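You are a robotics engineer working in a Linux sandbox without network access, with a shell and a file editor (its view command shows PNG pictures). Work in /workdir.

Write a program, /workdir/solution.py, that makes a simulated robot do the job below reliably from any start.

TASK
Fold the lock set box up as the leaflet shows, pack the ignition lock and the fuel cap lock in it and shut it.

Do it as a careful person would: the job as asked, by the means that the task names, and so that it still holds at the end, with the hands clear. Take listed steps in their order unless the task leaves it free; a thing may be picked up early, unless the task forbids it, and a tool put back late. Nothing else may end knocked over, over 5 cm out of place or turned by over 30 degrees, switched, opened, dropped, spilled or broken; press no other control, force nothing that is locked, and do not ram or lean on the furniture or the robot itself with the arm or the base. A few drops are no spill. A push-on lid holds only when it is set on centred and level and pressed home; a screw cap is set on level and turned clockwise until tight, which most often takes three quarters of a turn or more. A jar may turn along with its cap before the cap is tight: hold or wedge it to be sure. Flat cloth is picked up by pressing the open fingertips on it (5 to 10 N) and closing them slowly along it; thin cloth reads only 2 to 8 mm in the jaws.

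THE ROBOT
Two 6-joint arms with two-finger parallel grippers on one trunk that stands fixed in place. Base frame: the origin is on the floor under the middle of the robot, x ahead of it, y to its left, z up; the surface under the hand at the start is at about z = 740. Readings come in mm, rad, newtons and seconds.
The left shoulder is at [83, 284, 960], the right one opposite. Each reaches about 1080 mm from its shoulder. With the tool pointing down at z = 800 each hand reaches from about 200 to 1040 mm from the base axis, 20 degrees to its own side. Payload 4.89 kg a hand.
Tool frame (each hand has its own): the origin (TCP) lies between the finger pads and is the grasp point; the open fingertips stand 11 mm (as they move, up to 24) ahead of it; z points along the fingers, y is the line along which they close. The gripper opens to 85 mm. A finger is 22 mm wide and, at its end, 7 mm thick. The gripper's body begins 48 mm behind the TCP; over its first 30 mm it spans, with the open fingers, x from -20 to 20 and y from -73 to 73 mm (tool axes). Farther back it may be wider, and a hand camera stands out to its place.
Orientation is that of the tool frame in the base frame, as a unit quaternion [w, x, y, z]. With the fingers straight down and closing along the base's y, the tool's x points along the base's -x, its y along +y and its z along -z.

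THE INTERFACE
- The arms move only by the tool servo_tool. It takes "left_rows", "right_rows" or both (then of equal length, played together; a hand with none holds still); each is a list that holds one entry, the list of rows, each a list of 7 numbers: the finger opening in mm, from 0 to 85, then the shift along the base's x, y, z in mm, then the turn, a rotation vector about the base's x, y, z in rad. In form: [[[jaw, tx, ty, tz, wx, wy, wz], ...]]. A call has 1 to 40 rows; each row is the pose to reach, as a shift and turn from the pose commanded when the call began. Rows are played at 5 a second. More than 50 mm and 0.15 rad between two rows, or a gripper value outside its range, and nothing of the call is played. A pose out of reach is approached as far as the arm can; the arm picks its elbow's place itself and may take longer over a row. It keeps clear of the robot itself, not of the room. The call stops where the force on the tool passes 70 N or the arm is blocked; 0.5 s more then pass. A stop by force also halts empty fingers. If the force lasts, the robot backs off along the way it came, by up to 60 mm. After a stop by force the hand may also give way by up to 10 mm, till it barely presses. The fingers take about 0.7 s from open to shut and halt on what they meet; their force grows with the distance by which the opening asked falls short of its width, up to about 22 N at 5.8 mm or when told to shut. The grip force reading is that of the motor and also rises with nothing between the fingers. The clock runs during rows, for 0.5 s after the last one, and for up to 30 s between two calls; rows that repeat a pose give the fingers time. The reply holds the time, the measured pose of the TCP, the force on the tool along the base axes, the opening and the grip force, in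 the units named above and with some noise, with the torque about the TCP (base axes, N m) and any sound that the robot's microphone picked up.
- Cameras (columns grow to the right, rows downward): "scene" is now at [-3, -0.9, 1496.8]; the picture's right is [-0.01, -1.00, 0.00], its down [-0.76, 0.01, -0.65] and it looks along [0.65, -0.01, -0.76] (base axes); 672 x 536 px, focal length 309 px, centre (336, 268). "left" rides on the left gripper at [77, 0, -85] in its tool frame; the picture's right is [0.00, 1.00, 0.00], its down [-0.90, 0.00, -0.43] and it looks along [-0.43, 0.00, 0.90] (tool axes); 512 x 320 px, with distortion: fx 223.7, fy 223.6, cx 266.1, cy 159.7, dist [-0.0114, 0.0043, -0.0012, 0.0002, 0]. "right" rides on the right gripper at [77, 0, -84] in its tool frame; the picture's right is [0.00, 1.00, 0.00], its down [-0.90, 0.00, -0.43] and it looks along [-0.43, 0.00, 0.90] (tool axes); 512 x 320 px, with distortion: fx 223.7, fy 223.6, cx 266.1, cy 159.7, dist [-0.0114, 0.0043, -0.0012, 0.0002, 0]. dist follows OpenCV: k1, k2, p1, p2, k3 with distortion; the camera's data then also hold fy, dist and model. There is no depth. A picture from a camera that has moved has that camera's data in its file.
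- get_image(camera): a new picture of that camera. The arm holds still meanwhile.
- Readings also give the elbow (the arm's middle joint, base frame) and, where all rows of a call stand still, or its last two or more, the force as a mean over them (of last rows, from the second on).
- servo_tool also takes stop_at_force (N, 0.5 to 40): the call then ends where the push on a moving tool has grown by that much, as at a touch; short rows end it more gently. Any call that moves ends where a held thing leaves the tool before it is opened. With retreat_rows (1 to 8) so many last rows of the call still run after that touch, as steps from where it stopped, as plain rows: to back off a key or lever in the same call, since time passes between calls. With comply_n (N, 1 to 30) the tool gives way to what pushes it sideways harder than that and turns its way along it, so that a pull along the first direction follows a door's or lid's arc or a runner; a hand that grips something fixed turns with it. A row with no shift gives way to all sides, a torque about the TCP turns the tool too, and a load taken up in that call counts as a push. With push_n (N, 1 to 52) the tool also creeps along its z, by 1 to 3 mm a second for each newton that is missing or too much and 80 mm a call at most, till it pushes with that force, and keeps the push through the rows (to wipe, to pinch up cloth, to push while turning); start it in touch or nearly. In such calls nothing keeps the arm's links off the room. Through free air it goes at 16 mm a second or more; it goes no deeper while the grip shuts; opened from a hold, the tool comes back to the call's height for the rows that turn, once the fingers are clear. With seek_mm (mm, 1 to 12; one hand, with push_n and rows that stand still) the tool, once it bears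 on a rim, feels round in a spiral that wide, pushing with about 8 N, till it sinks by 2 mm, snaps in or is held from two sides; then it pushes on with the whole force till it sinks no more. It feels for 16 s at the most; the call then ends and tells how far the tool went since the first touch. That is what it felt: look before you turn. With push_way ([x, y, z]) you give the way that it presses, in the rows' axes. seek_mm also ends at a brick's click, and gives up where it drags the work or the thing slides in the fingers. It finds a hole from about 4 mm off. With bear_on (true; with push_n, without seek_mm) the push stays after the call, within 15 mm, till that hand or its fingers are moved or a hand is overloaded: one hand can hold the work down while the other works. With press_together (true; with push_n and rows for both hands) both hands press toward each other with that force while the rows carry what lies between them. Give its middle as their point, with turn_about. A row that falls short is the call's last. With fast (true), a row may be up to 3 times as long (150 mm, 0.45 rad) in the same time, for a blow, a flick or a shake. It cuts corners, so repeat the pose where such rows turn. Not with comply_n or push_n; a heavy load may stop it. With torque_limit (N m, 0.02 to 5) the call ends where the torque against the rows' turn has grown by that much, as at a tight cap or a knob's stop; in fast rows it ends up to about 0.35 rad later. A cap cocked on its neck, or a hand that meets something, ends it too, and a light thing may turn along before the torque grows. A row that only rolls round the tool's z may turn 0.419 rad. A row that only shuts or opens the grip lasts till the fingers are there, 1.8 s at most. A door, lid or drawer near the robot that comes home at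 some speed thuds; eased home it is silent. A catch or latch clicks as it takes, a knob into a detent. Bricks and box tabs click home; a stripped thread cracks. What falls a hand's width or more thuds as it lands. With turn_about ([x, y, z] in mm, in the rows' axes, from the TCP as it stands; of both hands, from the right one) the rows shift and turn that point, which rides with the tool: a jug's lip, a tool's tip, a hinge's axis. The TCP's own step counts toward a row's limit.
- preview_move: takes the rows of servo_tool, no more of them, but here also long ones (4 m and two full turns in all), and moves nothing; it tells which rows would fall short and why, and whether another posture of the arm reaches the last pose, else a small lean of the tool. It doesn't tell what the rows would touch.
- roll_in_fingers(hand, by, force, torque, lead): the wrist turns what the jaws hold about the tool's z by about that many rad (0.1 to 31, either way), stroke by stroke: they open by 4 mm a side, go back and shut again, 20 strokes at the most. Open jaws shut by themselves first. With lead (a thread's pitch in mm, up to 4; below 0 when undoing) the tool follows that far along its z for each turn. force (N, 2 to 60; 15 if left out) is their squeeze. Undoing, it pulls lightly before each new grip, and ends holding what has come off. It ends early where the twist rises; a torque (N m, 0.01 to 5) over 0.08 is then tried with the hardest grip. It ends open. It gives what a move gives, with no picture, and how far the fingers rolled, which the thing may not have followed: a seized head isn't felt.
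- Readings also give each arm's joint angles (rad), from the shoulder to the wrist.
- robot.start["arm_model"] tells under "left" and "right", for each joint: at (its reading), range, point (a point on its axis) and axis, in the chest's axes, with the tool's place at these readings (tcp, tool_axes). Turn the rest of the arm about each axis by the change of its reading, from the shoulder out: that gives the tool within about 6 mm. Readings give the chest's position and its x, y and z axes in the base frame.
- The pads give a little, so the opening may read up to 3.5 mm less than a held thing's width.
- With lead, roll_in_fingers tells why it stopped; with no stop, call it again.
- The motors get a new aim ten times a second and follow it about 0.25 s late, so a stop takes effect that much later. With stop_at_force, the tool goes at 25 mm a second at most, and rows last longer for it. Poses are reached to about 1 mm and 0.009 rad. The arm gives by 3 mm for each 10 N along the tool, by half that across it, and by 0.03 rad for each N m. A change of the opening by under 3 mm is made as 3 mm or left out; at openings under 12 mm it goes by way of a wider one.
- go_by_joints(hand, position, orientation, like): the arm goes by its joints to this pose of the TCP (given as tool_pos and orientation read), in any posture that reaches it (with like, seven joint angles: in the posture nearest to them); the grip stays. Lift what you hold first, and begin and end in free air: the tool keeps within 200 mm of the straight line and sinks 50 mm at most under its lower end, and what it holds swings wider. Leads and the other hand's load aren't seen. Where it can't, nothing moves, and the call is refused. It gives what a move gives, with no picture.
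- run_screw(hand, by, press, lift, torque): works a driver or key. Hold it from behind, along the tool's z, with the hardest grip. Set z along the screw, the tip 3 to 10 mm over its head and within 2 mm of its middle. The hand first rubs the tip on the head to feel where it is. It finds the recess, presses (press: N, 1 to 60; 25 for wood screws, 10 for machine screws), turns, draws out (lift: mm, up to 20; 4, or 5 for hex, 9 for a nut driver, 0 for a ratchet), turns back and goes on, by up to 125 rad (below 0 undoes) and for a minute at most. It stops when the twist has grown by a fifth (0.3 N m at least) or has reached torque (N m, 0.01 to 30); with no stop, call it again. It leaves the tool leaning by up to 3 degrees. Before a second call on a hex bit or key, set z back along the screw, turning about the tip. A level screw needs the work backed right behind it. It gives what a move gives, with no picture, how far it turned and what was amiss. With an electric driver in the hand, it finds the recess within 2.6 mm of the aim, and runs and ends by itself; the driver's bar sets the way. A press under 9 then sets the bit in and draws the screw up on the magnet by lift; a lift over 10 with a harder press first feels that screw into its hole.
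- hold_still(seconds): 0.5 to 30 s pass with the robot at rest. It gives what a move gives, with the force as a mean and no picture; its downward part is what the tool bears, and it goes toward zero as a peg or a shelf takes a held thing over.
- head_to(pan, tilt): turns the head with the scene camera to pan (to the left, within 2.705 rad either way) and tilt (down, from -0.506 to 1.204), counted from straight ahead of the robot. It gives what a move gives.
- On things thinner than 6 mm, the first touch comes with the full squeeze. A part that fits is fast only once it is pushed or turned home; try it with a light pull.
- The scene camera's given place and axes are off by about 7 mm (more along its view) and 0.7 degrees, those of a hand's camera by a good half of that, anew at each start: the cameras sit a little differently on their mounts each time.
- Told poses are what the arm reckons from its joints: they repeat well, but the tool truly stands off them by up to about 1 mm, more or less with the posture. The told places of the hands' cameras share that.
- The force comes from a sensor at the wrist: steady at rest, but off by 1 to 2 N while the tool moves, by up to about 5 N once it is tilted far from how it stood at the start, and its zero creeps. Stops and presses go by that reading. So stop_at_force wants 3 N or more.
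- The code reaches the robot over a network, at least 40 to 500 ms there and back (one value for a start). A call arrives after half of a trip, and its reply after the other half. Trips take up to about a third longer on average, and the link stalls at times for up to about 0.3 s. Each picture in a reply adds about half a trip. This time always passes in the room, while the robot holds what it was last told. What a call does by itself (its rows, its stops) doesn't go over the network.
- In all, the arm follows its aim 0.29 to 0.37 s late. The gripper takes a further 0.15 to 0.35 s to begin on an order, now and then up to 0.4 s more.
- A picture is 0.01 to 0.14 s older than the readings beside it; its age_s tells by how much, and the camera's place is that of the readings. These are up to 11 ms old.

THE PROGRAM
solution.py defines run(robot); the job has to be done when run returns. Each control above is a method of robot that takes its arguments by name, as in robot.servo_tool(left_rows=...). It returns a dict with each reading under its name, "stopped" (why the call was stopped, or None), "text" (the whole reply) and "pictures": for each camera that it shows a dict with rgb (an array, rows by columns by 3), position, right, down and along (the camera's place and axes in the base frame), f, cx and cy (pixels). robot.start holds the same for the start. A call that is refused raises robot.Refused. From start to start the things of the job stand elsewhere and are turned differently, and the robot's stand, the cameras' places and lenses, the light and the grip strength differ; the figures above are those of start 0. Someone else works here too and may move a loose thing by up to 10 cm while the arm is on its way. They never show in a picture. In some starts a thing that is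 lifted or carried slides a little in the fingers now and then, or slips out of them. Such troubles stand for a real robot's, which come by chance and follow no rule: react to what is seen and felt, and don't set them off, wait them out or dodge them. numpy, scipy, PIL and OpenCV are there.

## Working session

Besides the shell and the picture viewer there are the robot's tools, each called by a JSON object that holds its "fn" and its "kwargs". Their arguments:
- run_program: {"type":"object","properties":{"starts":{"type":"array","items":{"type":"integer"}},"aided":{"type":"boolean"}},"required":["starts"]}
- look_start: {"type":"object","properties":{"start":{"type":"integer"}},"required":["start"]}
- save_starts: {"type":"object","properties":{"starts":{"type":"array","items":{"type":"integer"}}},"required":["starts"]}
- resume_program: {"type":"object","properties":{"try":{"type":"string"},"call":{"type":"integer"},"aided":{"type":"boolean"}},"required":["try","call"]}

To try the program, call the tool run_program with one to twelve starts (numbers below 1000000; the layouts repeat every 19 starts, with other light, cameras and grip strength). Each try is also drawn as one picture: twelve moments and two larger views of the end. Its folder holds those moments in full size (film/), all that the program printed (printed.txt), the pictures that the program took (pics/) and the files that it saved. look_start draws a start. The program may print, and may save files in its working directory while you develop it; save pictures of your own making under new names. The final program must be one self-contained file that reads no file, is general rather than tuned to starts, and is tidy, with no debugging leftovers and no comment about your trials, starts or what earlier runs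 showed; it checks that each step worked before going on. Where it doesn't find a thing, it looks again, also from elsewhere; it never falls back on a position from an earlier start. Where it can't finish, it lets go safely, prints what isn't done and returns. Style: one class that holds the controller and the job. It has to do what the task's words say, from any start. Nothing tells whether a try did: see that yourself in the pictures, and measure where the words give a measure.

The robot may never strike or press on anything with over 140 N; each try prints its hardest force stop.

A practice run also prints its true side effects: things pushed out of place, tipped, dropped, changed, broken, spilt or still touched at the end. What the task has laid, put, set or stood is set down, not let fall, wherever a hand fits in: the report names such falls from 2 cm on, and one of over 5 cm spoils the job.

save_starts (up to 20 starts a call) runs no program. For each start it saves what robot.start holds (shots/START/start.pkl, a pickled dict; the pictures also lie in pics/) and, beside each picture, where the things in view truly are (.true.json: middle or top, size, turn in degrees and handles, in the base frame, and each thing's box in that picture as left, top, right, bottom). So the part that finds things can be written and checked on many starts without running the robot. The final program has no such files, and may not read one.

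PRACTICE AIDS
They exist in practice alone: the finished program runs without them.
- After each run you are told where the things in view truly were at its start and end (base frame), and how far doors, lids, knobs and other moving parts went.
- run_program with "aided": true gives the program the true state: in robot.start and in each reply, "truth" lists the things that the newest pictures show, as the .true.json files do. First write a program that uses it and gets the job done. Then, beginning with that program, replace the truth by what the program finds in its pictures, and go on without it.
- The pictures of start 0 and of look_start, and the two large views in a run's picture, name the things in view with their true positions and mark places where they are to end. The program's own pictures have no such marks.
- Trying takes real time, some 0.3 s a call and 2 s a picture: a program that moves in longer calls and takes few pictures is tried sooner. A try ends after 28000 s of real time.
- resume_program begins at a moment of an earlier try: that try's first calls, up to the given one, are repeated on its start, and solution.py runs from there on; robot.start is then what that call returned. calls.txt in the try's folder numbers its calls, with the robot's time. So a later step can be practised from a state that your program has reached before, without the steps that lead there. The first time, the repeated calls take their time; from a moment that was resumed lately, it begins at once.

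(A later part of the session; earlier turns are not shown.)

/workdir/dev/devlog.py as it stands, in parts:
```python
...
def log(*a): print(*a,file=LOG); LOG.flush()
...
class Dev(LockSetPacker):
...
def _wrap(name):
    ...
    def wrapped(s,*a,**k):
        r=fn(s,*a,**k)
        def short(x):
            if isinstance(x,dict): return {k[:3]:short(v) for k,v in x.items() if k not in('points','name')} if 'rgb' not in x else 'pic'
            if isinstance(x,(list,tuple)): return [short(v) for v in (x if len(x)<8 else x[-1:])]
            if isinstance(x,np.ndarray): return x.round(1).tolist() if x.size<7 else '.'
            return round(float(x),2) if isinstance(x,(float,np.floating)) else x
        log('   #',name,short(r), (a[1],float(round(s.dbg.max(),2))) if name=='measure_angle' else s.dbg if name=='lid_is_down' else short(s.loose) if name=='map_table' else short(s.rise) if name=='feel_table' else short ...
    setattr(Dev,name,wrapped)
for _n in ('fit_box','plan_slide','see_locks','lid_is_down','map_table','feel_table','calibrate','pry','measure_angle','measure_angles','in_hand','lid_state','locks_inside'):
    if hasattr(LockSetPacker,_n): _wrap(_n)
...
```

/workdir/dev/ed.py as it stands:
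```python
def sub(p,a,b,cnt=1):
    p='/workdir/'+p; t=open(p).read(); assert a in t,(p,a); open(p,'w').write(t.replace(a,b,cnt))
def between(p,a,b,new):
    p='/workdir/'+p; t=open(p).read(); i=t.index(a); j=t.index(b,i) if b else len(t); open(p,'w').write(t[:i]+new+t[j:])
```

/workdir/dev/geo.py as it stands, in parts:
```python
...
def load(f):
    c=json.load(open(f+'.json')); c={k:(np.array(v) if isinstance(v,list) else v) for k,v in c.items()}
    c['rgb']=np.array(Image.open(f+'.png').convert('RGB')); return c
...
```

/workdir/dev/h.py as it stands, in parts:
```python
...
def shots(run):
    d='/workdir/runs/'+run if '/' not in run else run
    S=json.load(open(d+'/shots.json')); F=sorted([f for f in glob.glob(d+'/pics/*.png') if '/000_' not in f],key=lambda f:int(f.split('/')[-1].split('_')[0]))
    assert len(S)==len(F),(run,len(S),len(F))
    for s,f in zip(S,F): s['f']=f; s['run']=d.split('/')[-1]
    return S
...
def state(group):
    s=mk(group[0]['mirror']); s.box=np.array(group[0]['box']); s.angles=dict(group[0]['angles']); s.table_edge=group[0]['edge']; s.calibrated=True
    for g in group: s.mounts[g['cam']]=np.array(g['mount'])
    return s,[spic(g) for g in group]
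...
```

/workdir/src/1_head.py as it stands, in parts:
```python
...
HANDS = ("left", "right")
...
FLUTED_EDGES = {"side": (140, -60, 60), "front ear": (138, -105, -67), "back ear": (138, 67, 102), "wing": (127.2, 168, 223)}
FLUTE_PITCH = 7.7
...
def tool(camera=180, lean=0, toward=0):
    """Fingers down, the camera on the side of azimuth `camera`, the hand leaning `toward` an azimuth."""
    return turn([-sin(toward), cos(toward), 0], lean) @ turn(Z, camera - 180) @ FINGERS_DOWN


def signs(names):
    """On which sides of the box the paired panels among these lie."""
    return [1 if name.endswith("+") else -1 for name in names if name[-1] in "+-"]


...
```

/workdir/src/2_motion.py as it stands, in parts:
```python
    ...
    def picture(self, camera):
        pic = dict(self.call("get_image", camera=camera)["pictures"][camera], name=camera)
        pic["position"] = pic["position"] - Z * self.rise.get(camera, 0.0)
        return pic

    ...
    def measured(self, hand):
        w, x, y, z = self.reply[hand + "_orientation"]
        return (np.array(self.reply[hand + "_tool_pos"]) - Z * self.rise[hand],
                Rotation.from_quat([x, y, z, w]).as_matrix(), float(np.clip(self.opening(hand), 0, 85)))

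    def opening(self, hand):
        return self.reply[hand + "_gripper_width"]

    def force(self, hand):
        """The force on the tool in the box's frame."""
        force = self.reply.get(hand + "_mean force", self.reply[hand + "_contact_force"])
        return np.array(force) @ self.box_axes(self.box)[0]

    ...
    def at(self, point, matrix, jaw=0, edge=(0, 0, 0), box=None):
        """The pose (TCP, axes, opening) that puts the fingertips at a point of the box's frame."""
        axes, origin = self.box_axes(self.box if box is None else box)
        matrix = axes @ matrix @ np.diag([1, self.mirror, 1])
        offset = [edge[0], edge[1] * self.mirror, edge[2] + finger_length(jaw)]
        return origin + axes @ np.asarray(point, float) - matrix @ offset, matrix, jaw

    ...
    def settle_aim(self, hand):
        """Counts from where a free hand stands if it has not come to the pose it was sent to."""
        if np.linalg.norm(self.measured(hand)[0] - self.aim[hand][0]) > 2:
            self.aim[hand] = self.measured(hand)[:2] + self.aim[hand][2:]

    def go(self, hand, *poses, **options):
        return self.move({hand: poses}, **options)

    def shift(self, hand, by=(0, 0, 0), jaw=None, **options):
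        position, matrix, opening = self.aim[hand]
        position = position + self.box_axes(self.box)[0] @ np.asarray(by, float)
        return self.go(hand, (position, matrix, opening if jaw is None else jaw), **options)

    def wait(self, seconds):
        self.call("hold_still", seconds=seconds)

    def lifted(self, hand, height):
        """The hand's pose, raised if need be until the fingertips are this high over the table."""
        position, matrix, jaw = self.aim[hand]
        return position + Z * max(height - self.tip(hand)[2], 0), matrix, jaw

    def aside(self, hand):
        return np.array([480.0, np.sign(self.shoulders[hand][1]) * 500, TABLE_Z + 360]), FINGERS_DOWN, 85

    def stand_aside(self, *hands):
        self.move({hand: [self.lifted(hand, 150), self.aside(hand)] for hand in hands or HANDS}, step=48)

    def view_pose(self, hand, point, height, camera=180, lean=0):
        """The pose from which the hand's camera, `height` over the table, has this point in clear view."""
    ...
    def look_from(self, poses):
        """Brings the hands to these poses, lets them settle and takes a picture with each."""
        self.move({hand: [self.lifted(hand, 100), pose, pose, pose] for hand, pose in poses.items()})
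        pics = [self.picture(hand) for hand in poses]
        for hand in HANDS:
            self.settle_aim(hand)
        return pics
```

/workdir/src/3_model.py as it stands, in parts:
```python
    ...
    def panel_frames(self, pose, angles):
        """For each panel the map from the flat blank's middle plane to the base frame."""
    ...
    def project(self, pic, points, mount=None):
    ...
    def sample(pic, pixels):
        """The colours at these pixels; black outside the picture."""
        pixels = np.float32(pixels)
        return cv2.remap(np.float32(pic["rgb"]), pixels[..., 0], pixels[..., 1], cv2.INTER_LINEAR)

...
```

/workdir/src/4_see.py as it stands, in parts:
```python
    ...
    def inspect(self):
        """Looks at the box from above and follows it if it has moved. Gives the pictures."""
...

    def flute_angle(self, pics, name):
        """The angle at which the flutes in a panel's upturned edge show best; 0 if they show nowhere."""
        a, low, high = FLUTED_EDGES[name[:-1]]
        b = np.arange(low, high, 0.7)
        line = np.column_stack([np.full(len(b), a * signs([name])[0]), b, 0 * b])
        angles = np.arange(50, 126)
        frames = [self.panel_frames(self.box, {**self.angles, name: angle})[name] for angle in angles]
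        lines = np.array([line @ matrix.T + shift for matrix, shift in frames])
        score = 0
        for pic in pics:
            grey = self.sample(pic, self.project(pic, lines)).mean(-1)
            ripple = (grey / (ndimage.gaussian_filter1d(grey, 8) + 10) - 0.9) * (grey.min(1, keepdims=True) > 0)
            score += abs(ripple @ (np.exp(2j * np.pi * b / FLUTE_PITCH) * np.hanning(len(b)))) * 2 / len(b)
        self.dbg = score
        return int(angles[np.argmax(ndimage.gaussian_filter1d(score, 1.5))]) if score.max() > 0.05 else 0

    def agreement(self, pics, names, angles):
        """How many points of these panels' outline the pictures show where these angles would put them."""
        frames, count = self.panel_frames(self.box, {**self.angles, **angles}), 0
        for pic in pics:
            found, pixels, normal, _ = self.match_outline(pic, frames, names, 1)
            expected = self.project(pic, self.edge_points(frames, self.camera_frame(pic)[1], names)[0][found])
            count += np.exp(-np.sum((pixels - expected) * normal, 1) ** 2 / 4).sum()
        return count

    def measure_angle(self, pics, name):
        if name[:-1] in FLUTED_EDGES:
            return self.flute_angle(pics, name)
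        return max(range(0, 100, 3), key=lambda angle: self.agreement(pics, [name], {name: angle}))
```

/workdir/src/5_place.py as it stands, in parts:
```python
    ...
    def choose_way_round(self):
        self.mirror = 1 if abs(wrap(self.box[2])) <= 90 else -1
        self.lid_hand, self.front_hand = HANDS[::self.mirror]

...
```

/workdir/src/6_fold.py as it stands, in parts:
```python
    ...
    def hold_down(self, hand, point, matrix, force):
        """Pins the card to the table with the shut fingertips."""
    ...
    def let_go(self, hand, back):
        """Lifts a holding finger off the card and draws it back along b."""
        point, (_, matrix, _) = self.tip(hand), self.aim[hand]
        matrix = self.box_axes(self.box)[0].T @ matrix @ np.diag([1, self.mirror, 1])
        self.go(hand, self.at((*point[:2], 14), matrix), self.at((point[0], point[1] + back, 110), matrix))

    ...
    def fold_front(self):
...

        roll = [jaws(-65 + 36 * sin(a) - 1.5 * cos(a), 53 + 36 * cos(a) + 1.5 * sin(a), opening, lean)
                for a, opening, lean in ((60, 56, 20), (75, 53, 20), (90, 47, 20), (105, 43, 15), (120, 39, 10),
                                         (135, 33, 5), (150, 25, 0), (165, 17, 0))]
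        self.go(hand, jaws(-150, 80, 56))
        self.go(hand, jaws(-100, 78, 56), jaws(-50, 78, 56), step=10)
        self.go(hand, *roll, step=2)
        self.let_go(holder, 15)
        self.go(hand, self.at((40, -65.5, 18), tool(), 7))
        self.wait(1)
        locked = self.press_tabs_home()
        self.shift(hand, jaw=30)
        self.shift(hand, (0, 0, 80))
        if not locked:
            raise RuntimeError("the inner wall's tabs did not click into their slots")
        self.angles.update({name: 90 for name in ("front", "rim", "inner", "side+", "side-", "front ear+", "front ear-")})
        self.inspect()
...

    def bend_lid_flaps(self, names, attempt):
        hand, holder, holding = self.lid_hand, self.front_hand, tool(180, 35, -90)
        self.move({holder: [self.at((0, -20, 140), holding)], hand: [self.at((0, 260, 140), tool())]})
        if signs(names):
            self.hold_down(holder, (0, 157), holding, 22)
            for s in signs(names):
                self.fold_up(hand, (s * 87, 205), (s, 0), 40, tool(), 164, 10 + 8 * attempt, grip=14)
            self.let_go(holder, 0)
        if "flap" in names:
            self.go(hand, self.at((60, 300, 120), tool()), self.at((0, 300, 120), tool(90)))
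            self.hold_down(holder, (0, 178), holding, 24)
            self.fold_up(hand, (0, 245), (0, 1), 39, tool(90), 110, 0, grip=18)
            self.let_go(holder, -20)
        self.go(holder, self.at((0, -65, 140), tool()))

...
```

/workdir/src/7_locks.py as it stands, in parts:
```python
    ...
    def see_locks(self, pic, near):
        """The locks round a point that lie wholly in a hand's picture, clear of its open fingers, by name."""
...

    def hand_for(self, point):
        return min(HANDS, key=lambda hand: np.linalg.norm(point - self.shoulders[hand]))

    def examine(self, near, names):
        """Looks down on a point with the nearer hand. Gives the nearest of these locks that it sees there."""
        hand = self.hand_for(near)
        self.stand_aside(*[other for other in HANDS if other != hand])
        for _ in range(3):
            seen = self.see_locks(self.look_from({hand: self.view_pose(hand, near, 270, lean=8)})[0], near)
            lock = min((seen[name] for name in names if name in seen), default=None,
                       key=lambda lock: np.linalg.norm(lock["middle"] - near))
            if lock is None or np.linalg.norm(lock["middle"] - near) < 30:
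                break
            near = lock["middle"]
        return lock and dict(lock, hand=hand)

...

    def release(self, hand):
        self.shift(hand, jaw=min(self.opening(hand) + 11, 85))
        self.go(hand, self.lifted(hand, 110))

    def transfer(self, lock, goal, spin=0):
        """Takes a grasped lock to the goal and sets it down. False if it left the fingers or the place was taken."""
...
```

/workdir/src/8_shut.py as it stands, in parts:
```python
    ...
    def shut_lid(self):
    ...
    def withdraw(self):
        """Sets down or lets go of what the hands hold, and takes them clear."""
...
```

```bash
cd /workdir && python3 - <<'E'
exec(open('/workdir/dev/ed.py').read())
between('src/6_fold.py','        self.go(hand, self.at((40, -65.5, 18), tool(), 7))','    def bend_lid_flaps','''        self.pinch_wall(18)
        locked = False
        for attempt in range(4):
            if attempt or self.opening(hand) > 14:
                self.free_tabs()
            locked = self.opening(hand) <= 14 and self.press_tabs_home()
            if locked:
                break
        self.release(hand, 30)
        if not locked:
            raise RuntimeError("the inner wall's tabs did not click into their slots")
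        self.angles.update({name: 90 for name in ("front", "rim", "inner", "side+", "side-", "front ear+", "front ear-")})
        self.inspect()

    def pinch_wall(self, height, jaw=7):
        self.go(self.front_hand, self.at((40, -65.5, height), tool(), jaw), step=4)
        self.wait(1)

    def free_tabs(self):
        """Draws the pinched inner wall up a little, so that its tabs stop dragging on the floor."""
        self.hold_down(self.lid_hand, (0, 45), tool(180, 38, 90), 18)
        self.shift(self.front_hand, jaw=24)
        self.settle_aim(self.front_hand)
        for height, jaw in ((16, 24), (16, 7), (28, 7), (19, 7)):
            self.pinch_wall(height, jaw)
        self.let_go(self.lid_hand, 15)

    def press_tabs_home(self):
        """Presses on the rim of the wall that the other hand pinches. True if the tabs were heard to click."""
        hand, leaning = self.lid_hand, tool(180, 35, 180)

        def press(z):
            return self.at((-55, -64.5, z), leaning, edge=(11, 0, 0))

        self.sounds = ""
        self.go(hand, self.at((-55, 60, 100), leaning), press(75))
        before = self.force(hand)
        self.go(hand, press(56))
        for z in range(46, 12, -3):
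            self.go(hand, press(z), step=2)
            if (self.force(hand) - before)[2] > (41 if "click" in self.sounds else 54):
                break
        self.wait(3)
        self.go(hand, press(75), step=10)
        self.go(hand, self.at((-55, 100, 100), leaning))
        return "click" in self.sounds

''')
sub('src/7_locks.py','''    def release(self, hand):
        self.shift(hand, jaw=min(self.opening(hand) + 11, 85))
        self.go(hand, self.lifted(hand, 110))

''','')
sub('src/2_motion.py','''    def aside(self, hand):''','''    def release(self, hand, by=11):
        """Opens the fingers by so much and draws them up."""
        self.shift(hand, jaw=min(self.opening(hand) + by, 85))
        self.go(hand, self.lifted(hand, 110))
        self.settle_aim(hand)

    def aside(self, hand):''')
sub('src/6_fold.py','self.release(hand, 30)','self.release(hand, 20)')
E
for r in 036_start10 036_start11 036_start12 036_start14 036_start18; do echo == $r; grep -E "(grasp|carry|lower|transfer):|see_locks" runs/$r/log.txt | sed -E 's/ (Lf|Rf|Lb|Rb|Ls|Rs|F|T|I|Lw|Rw|Fl)=-?[0-9]+//g; s/box\([^)]*\)//; s/STOP stopped in/STOP/' | grep -E "carry|lower|STOP" | cut -c1-170; done
```

```text
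== 036_start10
24 carry:1035<transfer L[229.5 250.1 23.8]f[0 -2 -3]w30  ign[771 -448 773] fue[779 209 756]
25 lower:1041<transfer L[229.4 249.2 8. ]f[0 -1 1]w30  ign[771 -448 757] fue[779 209 756] STOP row 6 (right hand): the force on the tool changed by as much as was asked; 
44 carry:1035<transfer F[-98.2 -407.8 23.8]f[-1 0 -2]w56  ign[771 -448 757] fue[833 281 771]
45 lower:1041<transfer F[-98.4 -407.9 8.2]f[-1 1 0]w56  ign[771 -448 757] fue[833 282 756] STOP row 6 (left hand): the force on the tool changed by as much as was asked; 
248 carry:1035<transfer L[-30. 3.2 74. ]f[0 0 -2]w30  ign[687 22 823] fue[833 282 756]
249 lower:1041<transfer L[-29.7 3.3 11.2]f[1 0 -2]w30  ign[687 22 760] fue[833 282 756] STOP row 18 (right hand): the force on the tool changed by as much as was asked; t
268 carry:1035<transfer F[81.6 -126.4 67.9]f[1 0 1]w0  ign[687 22 760] fue[808 174 756] STOP row 9 (left hand): the held thing left the tool; the commanded pose is now th
285 carry:1035<transfer F[47.8 1.8 74. ]f[1 0 -2]w56  ign[687 22 760] fue[763 22 821]
286 lower:1041<transfer F[47.5 1.5 11.2]f[1 0 1]w56  ign[687 22 760] fue[763 22 759] STOP row 18 (left hand): the force on the tool changed by as much as was asked; the c
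== 036_start11
215 grasp:1019<pack_locks L[260.1 251.4 9.7]f[0 0 1]w29  ign[965 -183 757] fue[658 448 756] STOP row 1 (right hand): the held thing left the tool; the commanded pose is n
218 carry:1035<transfer L[-29.8 3.1 73.4]f[1 0 -1]w29  ign[678 73 821] fue[658 448 756]
219 lower:1041<transfer L[-29.3 3.1 13.1]f[0 0 -1]w29  ign[678 73 760] fue[658 448 756] STOP row 18 (right hand): the force on the tool changed by as much as was asked; t
238 carry:1035<transfer F[46.7 2.4 74.1]f[0 0 -1]w56  ign[678 73 760] fue[757 68 821]
239 lower:1041<transfer F[46.7 2.3 11.7]f[0 1 -2]w56  ign[678 73 760] fue[757 68 759] STOP row 18 (left hand): the force on the tool changed by as much as was asked; the 
== 036_start12
24 carry:1035<transfer L[-303.3 201. 23.9]f[0 0 -1]w56  ign[658 -342 757] fue[513 328 772]
25 lower:1041<transfer L[-303. 200.7 7.7]f[0 0 0]w56  ign[658 -342 757] fue[513 327 756] STOP row 6 (left hand): the force on the tool changed by as much as was asked; th
225 carry:1035<transfer F[-30.3 2.6 73.8]f[1 0 -2]w30  ign[581 -44 822] fue[513 327 756]
226 lower:1041<transfer F[-30. 2.6 13. ]f[0 -1 -1]w30  ign[582 -44 761] fue[513 327 756] STOP row 18 (right hand): the force on the tool changed by as much as was asked; 
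245 carry:1035<transfer L[46.4 2. 73.4]f[-1 0 -1]w56  ign[582 -44 760] fue[657 -45 821]
246 lower:1041<transfer L[46.8 1.7 11.4]f[-1 -1 1]w56  ign[582 -44 760] fue[658 -45 759] STOP row 18 (left hand): the force on the tool changed by as much as was asked; t
== 036_start14
36 carry:1035<transfer L[137.8 326.6 24.3]f[0 0 -2]w56  ign[578 -395 757] fue[849 388 772]
37 lower:1041<transfer L[138.4 326.1 7.9]f[0 0 0]w56  ign[578 -395 757] fue[849 388 756] STOP row 6 (left hand): the force on the tool changed by as much as was asked; th
236 carry:1035<transfer F[-29.9 4. 74.1]f[0 0 -2]w30  ign[629 -66 823] fue[849 388 756]
237 lower:1041<transfer F[-30.2 3.7 11.6]f[0 1 -2]w30  ign[629 -67 760] fue[849 388 756] STOP row 18 (right hand): the force on the tool changed by as much as was asked; 
256 carry:1035<transfer L[46.5 2.2 74.4]f[1 0 -3]w57  ign[629 -67 760] fue[707 -67 821]
257 lower:1041<transfer L[46.8 2. 11.7]f[0 0 1]w57  ign[629 -67 760] fue[708 -67 759] STOP row 18 (left hand): the force on the tool changed by as much as was asked; the 
== 036_start18
24 carry:1035<transfer L[129.7 381.6 24.2]f[0 0 -1]w30  ign[649 -369 773] fue[589 468 756]
25 lower:1041<transfer L[129. 381.8 7.7]f[0 0 -2]w30  ign[648 -369 757] fue[589 468 756] STOP row 6 (right hand): the force on the tool changed by as much as was asked; t
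224 carry:1035<transfer L[-30.1 2.6 73.2]f[1 0 -2]w30  ign[585 68 822] fue[589 468 756]
225 lower:1041<transfer L[-30.1 2.8 11. ]f[0 0 -1]w30  ign[585 67 760] fue[589 468 756] STOP row 18 (right hand): the force on the tool changed by as much as was asked; t
244 carry:1035<transfer F[23.6 -130.5 67.8]f[1 0 0]w0  ign[585 67 760] fue[635 232 756] STOP row 15 (left hand): the held thing left the tool; the commanded pose is now t
261 carry:1035<transfer F[46.7 2. 74.3]f[1 0 -2]w56  ign[585 67 760] fue[661 69 821]
262 lower:1041<transfer F[47.2 1.9 11.7]f[1 1 0]w56  ign[585 67 760] fue[661 69 759] STOP row 18 (left hand): the force on the tool changed by as much as was asked; the c
```

```bash
cd /workdir && python3 - <<'E'
exec(open('/workdir/dev/ed.py').read())
between('src/4_see.py','    def flute_angle','    def agreement','''    def fluted_edge(self, name, angle):
        """Points along a panel's fluted edge when it stands at this angle, and their b in the flat blank."""
        a, low, high = FLUTED_EDGES[name[:-1]]
        b = np.arange(low, high, 0.7)
        matrix, shift = self.panel_frames(self.box, {**self.angles, name: angle})[name]
        return np.column_stack([np.full(len(b), a * signs([name])[0]), b, 0 * b]) @ matrix.T + shift, b

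    def flute_angle(self, pics, name):
        """The angle at which the flutes in a panel's upturned edge show best, and how well they show."""
        angles = np.arange(50, 126)
        lines, (b, *_) = zip(*[self.fluted_edge(name, angle) for angle in angles])
        score = 0
        for pic in pics:
            grey = self.sample(pic, self.project(pic, np.array(lines))).mean(-1)
            ripple = (grey / (ndimage.gaussian_filter1d(grey, 8) + 10) - 0.9) * (grey.min(1, keepdims=True) > 0)
            score += abs(ripple @ (np.exp(2j * np.pi * b / FLUTE_PITCH) * np.hanning(len(b)))) * 2 / len(b)
        return int(angles[np.argmax(ndimage.gaussian_filter1d(score, 1.5))]), score.max()

''')
between('src/4_see.py','    def measure_angle',None,'''    def measure_angle(self, pics, name):
        """How far a panel is folded, by its outline or its flutes. Looks more closely where these are faint."""
        if name[:-1] not in FLUTED_EDGES:
            return max(range(0, 100, 3), key=lambda angle: self.agreement(pics, [name], {name: angle}))
        angle, score = self.flute_angle(pics, name)
        if score < 0.12:
            point = self.fluted_edge(name, 85)[0].mean(0)[:2]
            hand = self.hand_for(point)
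            angle, score = self.flute_angle([self.look_down(hand, point, 190)], name)
        return angle if score > 0.05 else 0
''')
between('src/7_locks.py','    def hand_for','    def examine','')
sub('src/7_locks.py','''        self.stand_aside(*[other for other in HANDS if other != hand])
        for _ in range(3):
            seen = self.see_locks(self.look_from({hand: self.view_pose(hand, near, 270, lean=8)})[0], near)
''','''        for _ in range(3):
            seen = self.see_locks(self.look_down(hand, near, 270), near)
''')
open('/workdir/src/2_motion.py','a').write('''
    def look_down(self, hand, point, height):
        """One hand's picture of a point on the table, with the other hand out of the way."""
        self.stand_aside(*[other for other in HANDS if other != hand])
        return self.look_from({hand: self.view_pose(hand, point, height, lean=8)})[0]

    def hand_for(self, point):
        return min(HANDS, key=lambda hand: np.linalg.norm(point - self.shoulders[hand]))
''')
sub('dev/devlog.py',"(a[1],float(round(s.dbg.max(),2))) if name=='measure_angle'","a[1] if name in('measure_angle','flute_angle')")
sub('dev/devlog.py',"'measure_angle','measure_angles'","'measure_angle','flute_angle'")
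E
cat > dev/st.py <<'E'
#!/usr/bin/env python3
# st.py RUN CALL : python lines that restore the program's state at that call
import json,sys
S=[s for s in json.load(open(f'/workdir/runs/{sys.argv[1]}/shots.json')) if s['n']<=int(sys.argv[2])]
m={s['cam']:s['mount'] for s in S}; r={s['cam']:s['rise'] for s in S if s['cam']!='scene'}
print(f"STATE=dict(mounts={m},rise={r},box={S[-1]['box']},angles={S[-1]['angles']},edge={S[-1]['edge']},mirror={S[-1]['mirror']})")
E
cat > dev/res.py <<'E'


def resumed(robot,angles=None):
    s=Dev(robot); s.rise=STATE['rise']; s.aim={h:s.measured(h) for h in HANDS}
    s.mounts={k:np.array(v) for k,v in STATE['mounts'].items()}; s.box=np.array(STATE['box']); s.angles={**STATE['angles'],**(angles or {})}; s.table_edge=STATE['edge']
    for h in HANDS:
        if s.aim[h][2]<4: s.aim[h]=s.aim[h][:2]+(0,)
    s.picture('scene'); s.choose_way_round(); s.calibrated=True
    return s
E
cat > rx <<'E'
#!/bin/bash
# rx RUN CALL : build a resume experiment
cd /workdir; python3 dev/st.py $1 $2 > dev/state.py; ./mk "dev/state.py dev/res.py dev/exp.py"
E
chmod +x rx
cat > dev/exp.py <<'E'
def run(robot):
    s=resumed(robot,{'side+':80,'side-':80,'front ear+':80,'front ear-':80,'back ear+':80,'back ear-':80})
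    pics=s.inspect()
    for name in ['side+','side-','front ear+','front ear-','back ear+','back ear-','wing+','wing-']:
        s.flute_angle(pics,name)
        point = s.fluted_edge(name, 85)[0].mean(0)[:2]
        hand = s.hand_for(point)
        s.flute_angle([s.look_down(hand, point, 190)], name)
E
./rx 036_start13 141
```

```text
1355 solution.py
```

{"fn": "resume_program", "kwargs": {"try": "036_start13", "call": 141, "aided": true}}

```text
start 13: the program ran to its end; ended at 372 s after 28 calls; force stops 0; side effects: none; picture: runs/040_start13/film.png
truly, at the start (base frame, mm): lock set box middle [788.0, -20.0, 741.0], turned 134.0 degrees; ignition lock middle [646.0, -370.0, 757.0], turned -46.0 degrees; lock set box inside top [787.0, -21.0, 743.0], turned 134.0 degrees; fuel cap lock middle [718.0, 238.0, 756.0], turned -120.0 degrees; lock set box lid flap middle [599.0, -205.0, 741.0], turned to 0.0 degrees (shut 90.0, open 0.0); lock set box right front ear middle [775.0, 129.0, 741.0], turned to -0.0 degrees (shut 90.0, open 0.0); lock set box lid middle [659.0, -147.0, 741.0], turned to -0.0 degrees (shut 90.0, open 0.0); lock set box right side middle [707.0, 63.0, 741.0], turned to 0.0 degrees (shut 90.0, open 0.0); lock set box left lid wing middle [730.0, -224.0, 741.0], turned to 0.0 degrees (shut 90.0, open 0.0); lock set box right lid wing middle [583.0, -74.0, 741.0], turned to 0.0 degrees (shut 90.0, open 0.0); lock set box back wall middle [722.0, -85.0, 741.0], turned to -0.0 degrees (shut 90.0, open 0.0); lock set box inner wall middle [894.0, 83.0, 741.0], turned to 0.0 degrees (shut 90.0, open 0.0); lock set box wall top middle [874.0, 65.0, 741.0], turned to -0.0 degrees (shut 90.0, open 0.0); lock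 set box front wall middle [855.0, 45.0, 741.0], turned to -0.0 degrees (shut 90.0, open 0.0); lock set box left back ear middle [803.0, -167.0, 741.0], turned to 0.0 degrees (shut 90.0, open 0.0); lock set box right back ear middle [641.0, -3.0, 741.0], turned to 0.0 degrees (shut 90.0, open 0.0)
truly, at the end (base frame, mm): lock set box middle [715.0, 64.0, 741.0], turned -180.0 degrees; ignition lock middle [646.0, -370.0, 757.0], turned -46.0 degrees; lock set box inside top [715.0, 63.0, 743.0], turned -180.0 degrees; fuel cap lock middle [720.0, 366.0, 756.0], turned -120.0 degrees; lock set box lid middle [716.0, -117.0, 742.0], turned to -0.0 degrees (shut 90.0, open 0.0); lock set box right lid wing middle [611.0, -121.0, 742.0], turned to 0.0 degrees (shut 90.0, open 0.0); lock set box lid flap middle [716.0, -200.0, 741.0], turned to -0.0 degrees (shut 90.0, open 0.0); lock set box back wall middle [715.0, -29.0, 742.0], turned to 0.0 degrees (shut 90.0, open 0.0); lock set box right back ear middle [646.0, -4.0, 769.0], turned to 84.7 degrees (shut 90.0, open 0.0); lock set box left lid wing middle [821.0, -119.0, 742.0], turned to -0.0 degrees (shut 90.0, open 0.0); lock set box left back ear middle [785.0, -4.0, 770.0], turned to 84.5 degrees (shut 90.0, open 0.0); lock set box right side middle [619.0, 64.0, 765.0], turned to 80.9 degrees (shut 90.0, open 0.0); lock set box left side middle [811.0, 65.0, 765.0], turned to 78.4 degrees (shut 90.0, open 0.0); lock set box right front ear middle [648.0, 132.0, 770.0], turned to 85.2 degrees (shut 90.0, open 0.0); lock set box left front ear middle [782.0, 134.0, 771.0], turned to 83.2 degrees (shut 90.0, open 0.0); lock set box front wall middle [714.0, 158.0, 742.0], turned to 0.0 degrees (shut 90.0,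 open 0.0)
truly, parts that move: lock set box lid flap turns from 90 (shut) to 0 (open) degrees: 0 at the start, 0 to 0 on the way, -0 at the end; lock set box right front ear turns from 90 (shut) to 0 (open) degrees: -0 at the start, -0 to 85.2 on the way, 85.2 at the end; lock set box lid turns from 90 (shut) to 0 (open) degrees: -0 at the start, -0 to -0 on the way, -0 at the end; lock set box right side turns from 90 (shut) to 0 (open) degrees: 0 at the start, 0 to 80.9 on the way, 80.9 at the end; lock set box left lid wing turns from 90 (shut) to 0 (open) degrees: 0 at the start, 0 to 0 on the way, -0 at the end; lock set box right lid wing turns from 90 (shut) to 0 (open) degrees: 0 at the start, 0 to 0 on the way, 0 at the end; lock set box back wall turns from 90 (shut) to 0 (open) degrees: -0 at the start, -0 to -0 on the way, 0 at the end; lock set box inner wall turns from 90 (shut) to 0 (open) degrees: 0 at the start, 0 to 0 on the way, -0 at the end
```

```bash
cd /workdir && ./lg | grep -E "#|PIC" | cut -c1-130
```

```text
1 resumed:1346 PIC scene box(-1.0,-0.4,-0.0) Lb=84 Lf=83 Ls=78 Rf=85 Rs=81 ign[646 -370 757] fue[720 366 756]
3 look_from:272<look_at_box PIC left box(1.0,-0.4,-0.0) Lb=84 Lf=83 Ls=78 Rf=85 Rs=81 ign[646 -370 757] fue[720 366 756]
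4 look_from:272<look_at_box PIC right box(1.0,-0.4,-0.0) Lb=84 Lf=83 Ls=78 Rf=85 Rs=81 ign[646 -370 757] fue[720 366 756]
   # fit_box [[713.5, 64.1, -179.6], 0.92]  
   # flute_angle [77, 0.06] side+ 
7 look_from:272<look_down PIC left box(1.2,-0.1,0.0) Lb=84 Lf=83 Ls=78 Rb=85 Rf=85 Rs=81 ign[646 -370 757] fue[720 366 756]
   # flute_angle [77, 0.17] side+ 
   # flute_angle [80, 0.12] side- 
10 look_from:272<look_down PIC left box(1.1,0.0,-0.0) Lb=84 Lf=83 Ls=78 Rb=85 Rf=85 Rs=81 ign[646 -370 757] fue[720 366 756]
   # flute_angle [80, 0.25] side- 
   # flute_angle [79, 0.07] front ear+ 
13 look_from:272<look_down PIC left box(1.2,-0.1,0.0) Lb=84 Lf=83 Ls=78 Rb=85 Rf=85 Rs=81 ign[646 -370 757] fue[720 366 756]
   # flute_angle [80, 0.2] front ear+ 
   # flute_angle [81, 0.07] front ear- 
16 look_from:272<look_down PIC left box(1.1,0.0,-0.0) Lb=84 Lf=83 Ls=78 Rb=85 Rf=85 Rs=81 ign[646 -370 757] fue[720 366 756]
   # flute_angle [83, 0.17] front ear- 
   # flute_angle [82, 0.05] back ear+ 
19 look_from:272<look_down PIC right box(1.1,-0.1,-0.0) Lb=84 Lf=83 Ls=78 Rb=85 Rf=85 Rs=81 ign[646 -370 757] fue[720 366 756]
   # flute_angle [79, 0.12] back ear+ 
   # flute_angle [79, 0.08] back ear- 
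22 look_from:272<look_down PIC right box(1.1,-0.1,0.0) Lb=84 Lf=83 Ls=78 Rb=85 Rf=85 Rs=81 ign[646 -370 757] fue[720 366 756]
   # flute_angle [81, 0.15] back ear- 
   # flute_angle [93, 0.01] wing+ 
25 look_from:272<look_down PIC right box(1.1,-0.1,0.0) Lb=84 Lf=83 Ls=78 Rb=85 Rs=81 ign[646 -370 757] fue[720 366 756]
   # flute_angle [123, 0.0] wing+ 
   # flute_angle [54, 0.0] wing- 
28 look_from:272<look_down PIC right box(1.1,-0.1,0.0) Lb=84 Lf=83 Ls=78 Rb=85 Rf=85 Rs=81 ign[646 -370 757] fue[720 366 756]
   # flute_angle [50, 0.0] wing- 
```

```bash
cd /workdir && for d in runs/033_* runs/035_* runs/036_*; do echo -n "$(basename $d) "; grep -c "tuck_lid" $d/log.txt; done | tr '\n' ' '; echo; ./sl 035_start5 "raise_lid" 36 "Lf|Rf|Lb|Rb|Ls|Rs|F|T|I" | sed -E 's/box\([^)]*\)//; s/<shut_lid//'
cat > dev/exp.py <<'E'
def run(robot):
    s=resumed(robot)
    at=s.at; st={'n':0}
    tuck=s.tuck_lid
    def tuck2():
        st['n']+=1
        if st['n']==1: s.at=lambda p,m,*a,**k: at((p[0],p[1]-40,p[2]+10) if k.get('edge')==(-11,0,0) else p,m,*a,**k)
        r=tuck(); s.at=at; log('home',r); return r
    s.tuck_lid=tuck2
    try: s.shut_lid()
    except Exception: log(traceback.format_exc())
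    s.withdraw(); s.picture('scene')
E
```

```text
033_start0 14 033_start1 14 033_start2 14 033_start3 0 033_start4 14 033_start5 0 035_start3 14 035_start5 14 035_start6 14 035_start7 14 035_start8 14 035_start9 14 036_start10 14 036_start11 14 036_start12 14 036_start13 0 036_start14 14 036_start15 14 036_start16 19 036_start17 14 036_start18 14 
243 raise_lid:1120 F[-91.7 -34.9 60. ]f[0 0 2]w0  Fl=49 Rw=96
244 raise_lid:1121 F[-90.5 -34.8 53.4]f[-4 0 25]w0  Fl=49 Rw=96
245 raise_lid:1129 L[-1. 259.1 19.9]f[-1 0 -1]w28 F[-90.1 -34.8 53.4]f[-2 2 24]w0  Fl=49 Lw=96 Rw=96
246 raise_lid:1130 L[-0.7 258.2 19.2]f[-1 -1 0]w3 F[-90.1 -34.8 53.4]f[-2 1 24]w0  Fl=50 Lw=96 Rw=96
247 raise_lid:1131 F[-90. -34.6 53.5]f[-2 3 25]w0  B=52 Fl=48 Lid=10 Lw=96 Rw=96
248 raise_lid:1132 F[-89.8 -34.8 53.4]f[-2 2 25]w0  B=52 Fl=48 Lid=10 Lw=96 Rw=96
249 raise_lid:1133 L[-0.6 227.9 106.4]f[-1 -3 -2]w3 F[-89.6 -34.9 53.4]f[-1 0 24]w0  B=26 Fl=50 Lid=2 Lw=96 Rw=96
250 raise_lid:1134 L[-0.9 229.3 106.9]f[0 0 -1]w36 F[-89.6 -34.9 53.4]f[-1 1 24]w0  B=22 Fl=49 Lw=96 Rw=96
251 raise_lid:1135 F[-89.6 -34.9 53.4]f[-1 0 24]w0  B=22 Fl=49 Lw=96 Rw=96
252 raise_lid:1143 L[-0.8 280.1 40.8]f[-1 0 -1]w0 F[-89.6 -35.1 53.4]f[-1 1 25]w0  B=22 Fl=49 Lw=96 Rw=96
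253 raise_lid:1144 L[-0.3 227.5 20.5]f[-1 0 -1]w0 F[-89.5 -35. 53.4]f[0 1 24]w0  B=22 Fl=49 Lw=96 Rw=96
254 raise_lid:1145 F[-89.8 -35.1 53.4]f[-1 0 24]w0  B=84 Fl=49 Lid=9 Lw=96 Rw=96
255 raise_lid:1146 F[-89.7 -35.2 53.4]f[-2 0 24]w0  B=90 Fl=49 Lid=43 Lw=96 Rw=96
256 raise_lid:1148 F[-29.9 -259.9 90.2]f[0 0 1]w0  B=90 Fl=49 Lid=43 Lw=96 Rw=96
257 tuck_lid:1168 L[0. 3.6 118.3]f[-1 1 0]w0 F[-29.9 -260. 90. ]f[0 0 2]w0  B=90 Fl=49 Lid=44 Lw=96 Rw=96
258 tuck_lid:1169 L[-0.1 -16.4 89.7]f[-1 2 1]w0 F[-30. -260. 90.]f[0 0 1]w0  B=90 Fl=49 Lid=65 Lw=96 Rw=96
259 tuck_lid:1170 L[-0.2 -16.4 89.7]f[-1 1 1]w0 F[-0.4 -109.2 78.8]f[0 -1 0]w0  B=90 Fl=49 Lid=65 Lw=96 Rw=96
260 tuck_lid:1171 L[0.2 -14.1 95.6]f[-5 9 12]w0 F[0. -63.2 64.6]f[3 -7 -4]w0  B=90 Fl=104 Lid=60 Lw=96 Rw=96
261 tuck_lid:1174 L[0.2 -14.2 95.6]f[-5 9 12]w0 F[0. -63.1 64.6]f[3 -7 -4]w0  B=90 Fl=105 Lid=60 Lw=96 Rw=96
262 tuck_lid:1176 L[0.3 -16.9 92.1]f[-3 8 13]w0 F[-0.2 -64.2 58.5]f[3 -5 -4]w0  B=90 Fl=106 Lid=63 Lw=96 Rw=96
263 tuck_lid:1176 L[0.4 -19.8 81.4]f[-1 3 2]w0 F[-0.6 -65. 58.7]f[0 -3 0]w0  B=90 Fl=109 Lid=71 Lw=96 Rw=96
264 tuck_lid:1176 L[0.1 -20.9 76.7]f[1 3 3]w0 F[0.1 -66.1 59.1]f[1 -4 1]w0  B=90 Fl=108 Lid=74 Lw=96 Rw=96
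265 tuck_lid:1176 L[0.2 -21.9 72.6]f[-2 4 4]w0 F[-0.6 -68.6 58.8]f[0 -5 1]w0  B=89 Fl=101 Lid=77 Lw=96 Rw=96
266 tuck_lid:1179 L[0.2 -22.9 71.2]f[0 2 1]w0 F[-0.1 -129. 64.6]f[0 0 1]w0  B=89 Fl=96 Lid=79 Lw=96 Rw=96
267 tuck_lid:1180 L[-0.6 -25.9 48.4]f[0 1 1]w0 F[-0.1 -129.4 64.6]f[0 0 1]w0  B=88 Fl=86 Lid=94 Lw=96 Rw=96
268 tuck_lid:1181 L[-0.7 -25.8 48.4]f[0 0 1]w0 F[-0.1 -129.4 64.6]f[0 0 1]w0  B=88 Fl=86 Lid=94 Lw=96 Rw=96
269 tuck_lid:1183 L[-0.6 -25.3 67.7]f[0 0 -2]w0 F[-0. -129.4 64.5]f[0 0 1]w0  B=88 Fl=86 Lid=94 Lw=96 Rw=96
270 tuck_lid:1184 F[-0.1 -129.4 64.5]f[0 0 1]w0  B=88 Fl=86 Lid=94 Lw=96 Rw=96
271 stand_aside:252<lid_is_down F[-0.1 -129.2 64.4]f[-1 0 0]w0  B=88 Fl=86 Lid=94 Lw=96 Rw=96
272 look_from:265<lid_is_down  B=88 Fl=86 Lid=94 Lw=96
273 look_from:266<lid_is_down PIC right  B=88 Fl=86 Lid=94 Lw=96 ign[682 -68 760] fue[756 -66 759]
   # lid_is_down True 0 
274 stand_aside:252<withdraw  
time 596.3
275 PIC scene  ign[682 -68 760] fue[756 -66 759]
```

```bash
cd /workdir && ./rx 035_start5 241; grep -E "^24[012] " runs/035_start5/log.txt | cut -c1-100; ./sl 036_start16 "tuck_lid" 20 "Lf|Rf|Lb|Rb|Ls|Rs|F|T|I" | sed -E 's/<shut_lid//'
```

```text
1359 solution.py
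240 look_from:265<look_at_box box(-1.6,-1.4,-0.1) F=89 Fl=49 I=95 Lb=83 Ls=89 Lw=96 Rb=84 Rs=89 Rw=9
241 look_from:266<look_at_box PIC left box(-1.6,-1.5,0.0) F=89 Fl=49 I=95 Lf=90 Ls=89 Lw=96 Rb=84 Rf
242 look_from:266<look_at_box PIC right box(-1.6,-1.5,0.0) F=89 Fl=49 I=95 Lf=90 Ls=89 Lw=96 Rb=84 R
265 tuck_lid:1168 L[-0.1 3.1 117.8]f[-1 0 1]w0 F[-30. -260.1 89.9]f[1 1 2]w0 box(1.3,0.6,-0.2) B=90 Fl=44 Lid=45 Lw=96 Rw=96
266 tuck_lid:1169 L[0. -17.4 89.5]f[-1 1 2]w0 F[-30.1 -260.1 90. ]f[1 1 1]w0 box(1.3,0.6,-0.2) B=90 Fl=44 Lid=66 Lw=96 Rw=96
267 tuck_lid:1170 L[-0.1 -17.3 89.8]f[-1 1 1]w0 F[0.1 -109.6 79. ]f[0 0 0]w0 box(1.3,0.6,-0.2) B=90 Fl=44 Lid=65 Lw=96 Rw=96
268 tuck_lid:1171 L[0.3 -14.7 96.5]f[-5 10 15]w0 F[0.1 -63.8 64.4]f[3 -7 -5]w0 box(1.9,0.0,-0.2) B=90 Fl=100 Lid=60 Lw=96 Rw=96
269 tuck_lid:1174 L[0.4 -14.8 96.5]f[-5 10 15]w0 F[0.2 -63.7 64.3]f[3 -7 -5]w0 box(1.9,-0.2,-0.2) B=90 Fl=100 Lid=60 Lw=96 Rw=96
270 tuck_lid:1176 L[0.4 -17. 92.4]f[-6 9 16]w0 F[0.2 -64.7 58. ]f[3 -6 -5]w0 box(1.9,-0.4,-0.2) B=90 Fl=101 Lid=63 Lw=96 Rw=96
271 tuck_lid:1176 L[0.6 -18.6 89.2]f[-7 9 20]w0 F[-0. -66.8 54.2]f[4 -6 -7]w0 box(1.9,-0.6,-0.0) B=90 Fl=99 Lid=65 Lw=96 Rw=96
272 tuck_lid:1176 L[0.4 -19.7 87.4]f[-6 12 26]w0 F[-0.1 -67.9 52.4]f[5 -7 -11]w0 box(1.9,-0.6,-0.0) B=91 Fl=98 Lid=66 Lw=96 Rw=96
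273 tuck_lid:1176 L[0.7 -20.8 85.5]f[-8 13 32]w0 F[-0. -70.9 50.5]f[7 -9 -16]w0 box(2.3,-0.6,-0.0) B=90 Fl=94 Lid=68 Lw=96 Rw=96
274 tuck_lid:1174 L[-0.4 -17.3 89. ]f[-1 0 0]w0 F[-0.2 -67.6 59.6]f[1 1 1]w0 box(2.3,-0.6,-0.0) B=86 Fl=93 Lid=81 Lw=96 Rw=96
275 tuck_lid:1176 L[-0.2 -19.7 85.3]f[-1 0 0]w0 F[0.1 -59.2 63.2]f[0 -2 2]w0 box(2.5,5.4,-0.6) B=86 Fl=93 Lid=79 Lw=96 Rw=96
276 tuck_lid:1176 L[0. -20.5 80. ]f[-1 0 0]w0 F[0.5 -60.3 59.7]f[1 1 1]w0 box(2.5,5.4,-0.6) B=86 Fl=93 Lid=79 Lw=96 Rw=96
277 tuck_lid:1176 L[-0.3 -22.1 76.1]f[-1 1 2]w0 F[0.2 -61.4 59.9]f[1 0 1]w0 box(2.5,5.4,-0.6) B=86 Fl=93 Lid=80 Lw=96 Rw=96
278 tuck_lid:1176 L[-0.1 -23.4 71.5]f[-1 1 2]w0 F[0.1 -63.3 59.8]f[1 1 1]w0 box(2.5,5.4,-0.6) B=86 Fl=92 Lid=82 Lw=96 Rw=95
279 tuck_lid:1179 L[-0.1 -23.3 71.3]f[-1 1 2]w0 F[0.2 -128.9 64.9]f[0 1 1]w0 box(2.5,5.4,-0.6) B=86 Fl=92 Lid=82 Lw=96 Rw=95
280 tuck_lid:1180 L[-0.2 -26.4 48.2]f[-1 -1 3]w0 F[0.1 -128.8 64.9]f[0 1 1]w0 box(2.5,5.4,-0.6) B=88 Fl=85 Lid=95 Lw=95 Rw=95
281 tuck_lid:1181 L[-0.2 -26.4 48.2]f[-1 -1 3]w0 F[0.1 -128.8 64.9]f[0 1 1]w0 box(2.5,5.4,-0.6) B=88 Fl=85 Lid=95 Lw=95 Rw=95
282 tuck_lid:1183 L[-0.2 -26. 67.8]f[-1 0 0]w0 F[0.1 -128.8 64.9]f[0 1 1]w0 box(2.5,5.4,-0.6) B=88 Fl=85 Lid=95 Lw=95 Rw=95
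283 tuck_lid:1184 F[0. -128.8 64.9]f[1 1 1]w0 box(2.5,5.4,-0.6) B=88 Fl=85 Lid=95 Lw=95 Rw=95
284 stand_aside:252<lid_is_down F[0.2 -129.3 64.7]f[1 1 1]w0 box(2.5,5.4,-0.6) B=88 Fl=85 Lid=95 Lw=95 Rw=95
285 look_from:265<lid_is_down box(2.5,5.5,-0.5) B=88 Fl=85 Lid=95 Lw=95 Rw=95
```

{"fn": "resume_program", "kwargs": {"try": "035_start5", "call": 241, "aided": true}}

```text
start 5: the program ran to its end; ended at 626 s after 52 calls; force stops 0; side effects: none; picture: runs/041_start5/film.png
truly, at the start (base frame, mm): lock set box middle [702.0, 6.0, 741.0], turned 27.0 degrees; ignition lock middle [724.0, -413.0, 757.0], turned 21.0 degrees; lock set box inside top [701.0, 8.0, 743.0], turned 27.0 degrees; fuel cap lock middle [917.0, 188.0, 756.0], turned -107.0 degrees; lock set box lid flap middle [582.0, 242.0, 741.0], turned to 0.0 degrees (shut 90.0, open 0.0); lock set box lid middle [620.0, 168.0, 741.0], turned to -0.0 degrees (shut 90.0, open 0.0); lock set box left lid wing middle [525.0, 123.0, 741.0], turned to 0.0 degrees (shut 90.0, open 0.0); lock set box right lid wing middle [712.0, 218.0, 741.0], turned to 0.0 degrees (shut 90.0, open 0.0); lock set box back wall middle [660.0, 90.0, 741.0], turned to -0.0 degrees (shut 90.0, open 0.0); lock set box left back ear middle [557.0, 37.0, 741.0], turned to 0.0 degrees (shut 90.0, open 0.0); lock set box right back ear middle [763.0, 141.0, 741.0], turned to 0.0 degrees (shut 90.0, open 0.0); lock set box left front ear middle [642.0, -131.0, 741.0], turned to -0.0 degrees (shut 90.0, open 0.0); lock set box left side middle [599.0, -46.0, 741.0], turned to 0.0 degrees (shut 90.0, open 0.0); lock set box inner wall middle [769.0, -125.0, 741.0], turned to -0.0 degrees (shut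 90.0, open 0.0); lock set box wall top middle [757.0, -101.0, 741.0], turned to -0.0 degrees (shut 90.0, open 0.0); lock set box right side middle [805.0, 59.0, 741.0], turned to 0.0 degrees (shut 90.0, open 0.0)
truly, at the end (base frame, mm): lock set box middle [712.0, -69.0, 741.0], turned 0.0 degrees; ignition lock middle [681.0, -68.0, 760.0], turned 50.0 degrees; lock set box inside top [712.0, -68.0, 743.0], turned 0.0 degrees; fuel cap lock middle [755.0, -65.0, 759.0], turned -107.0 degrees
truly, parts that move: lock set box lid flap turns from 90 (shut) to 0 (open) degrees: 0 at the start, 0 to 99.4 on the way, 27 at the end; lock set box lid turns from 90 (shut) to 0 (open) degrees: -0 at the start, -0.2 to 87.7 on the way, 49.7 at the end; lock set box left lid wing turns from 90 (shut) to 0 (open) degrees: 0 at the start, 0 to 161.4 on the way, 96.4 at the end; lock set box right lid wing turns from 90 (shut) to 0 (open) degrees: 0 at the start, 0 to 160.6 on the way, 95.7 at the end; lock set box back wall turns from 90 (shut) to 0 (open) degrees: -0 at the start, -0.9 to 90.5 on the way, 49.5 at the end; lock set box left back ear turns from 90 (shut) to 0 (open) degrees: 0 at the start, -18.1 to 144.4 on the way, 86.5 at the end; lock set box right back ear turns from 90 (shut) to 0 (open) degrees: 0 at the start, -14.5 to 145.8 on the way, 86.1 at the end; lock set box left front ear turns from 90 (shut) to 0 (open) degrees: -0 at the start, -18.1 to 143.6 on the way, 89.6 at the end
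```

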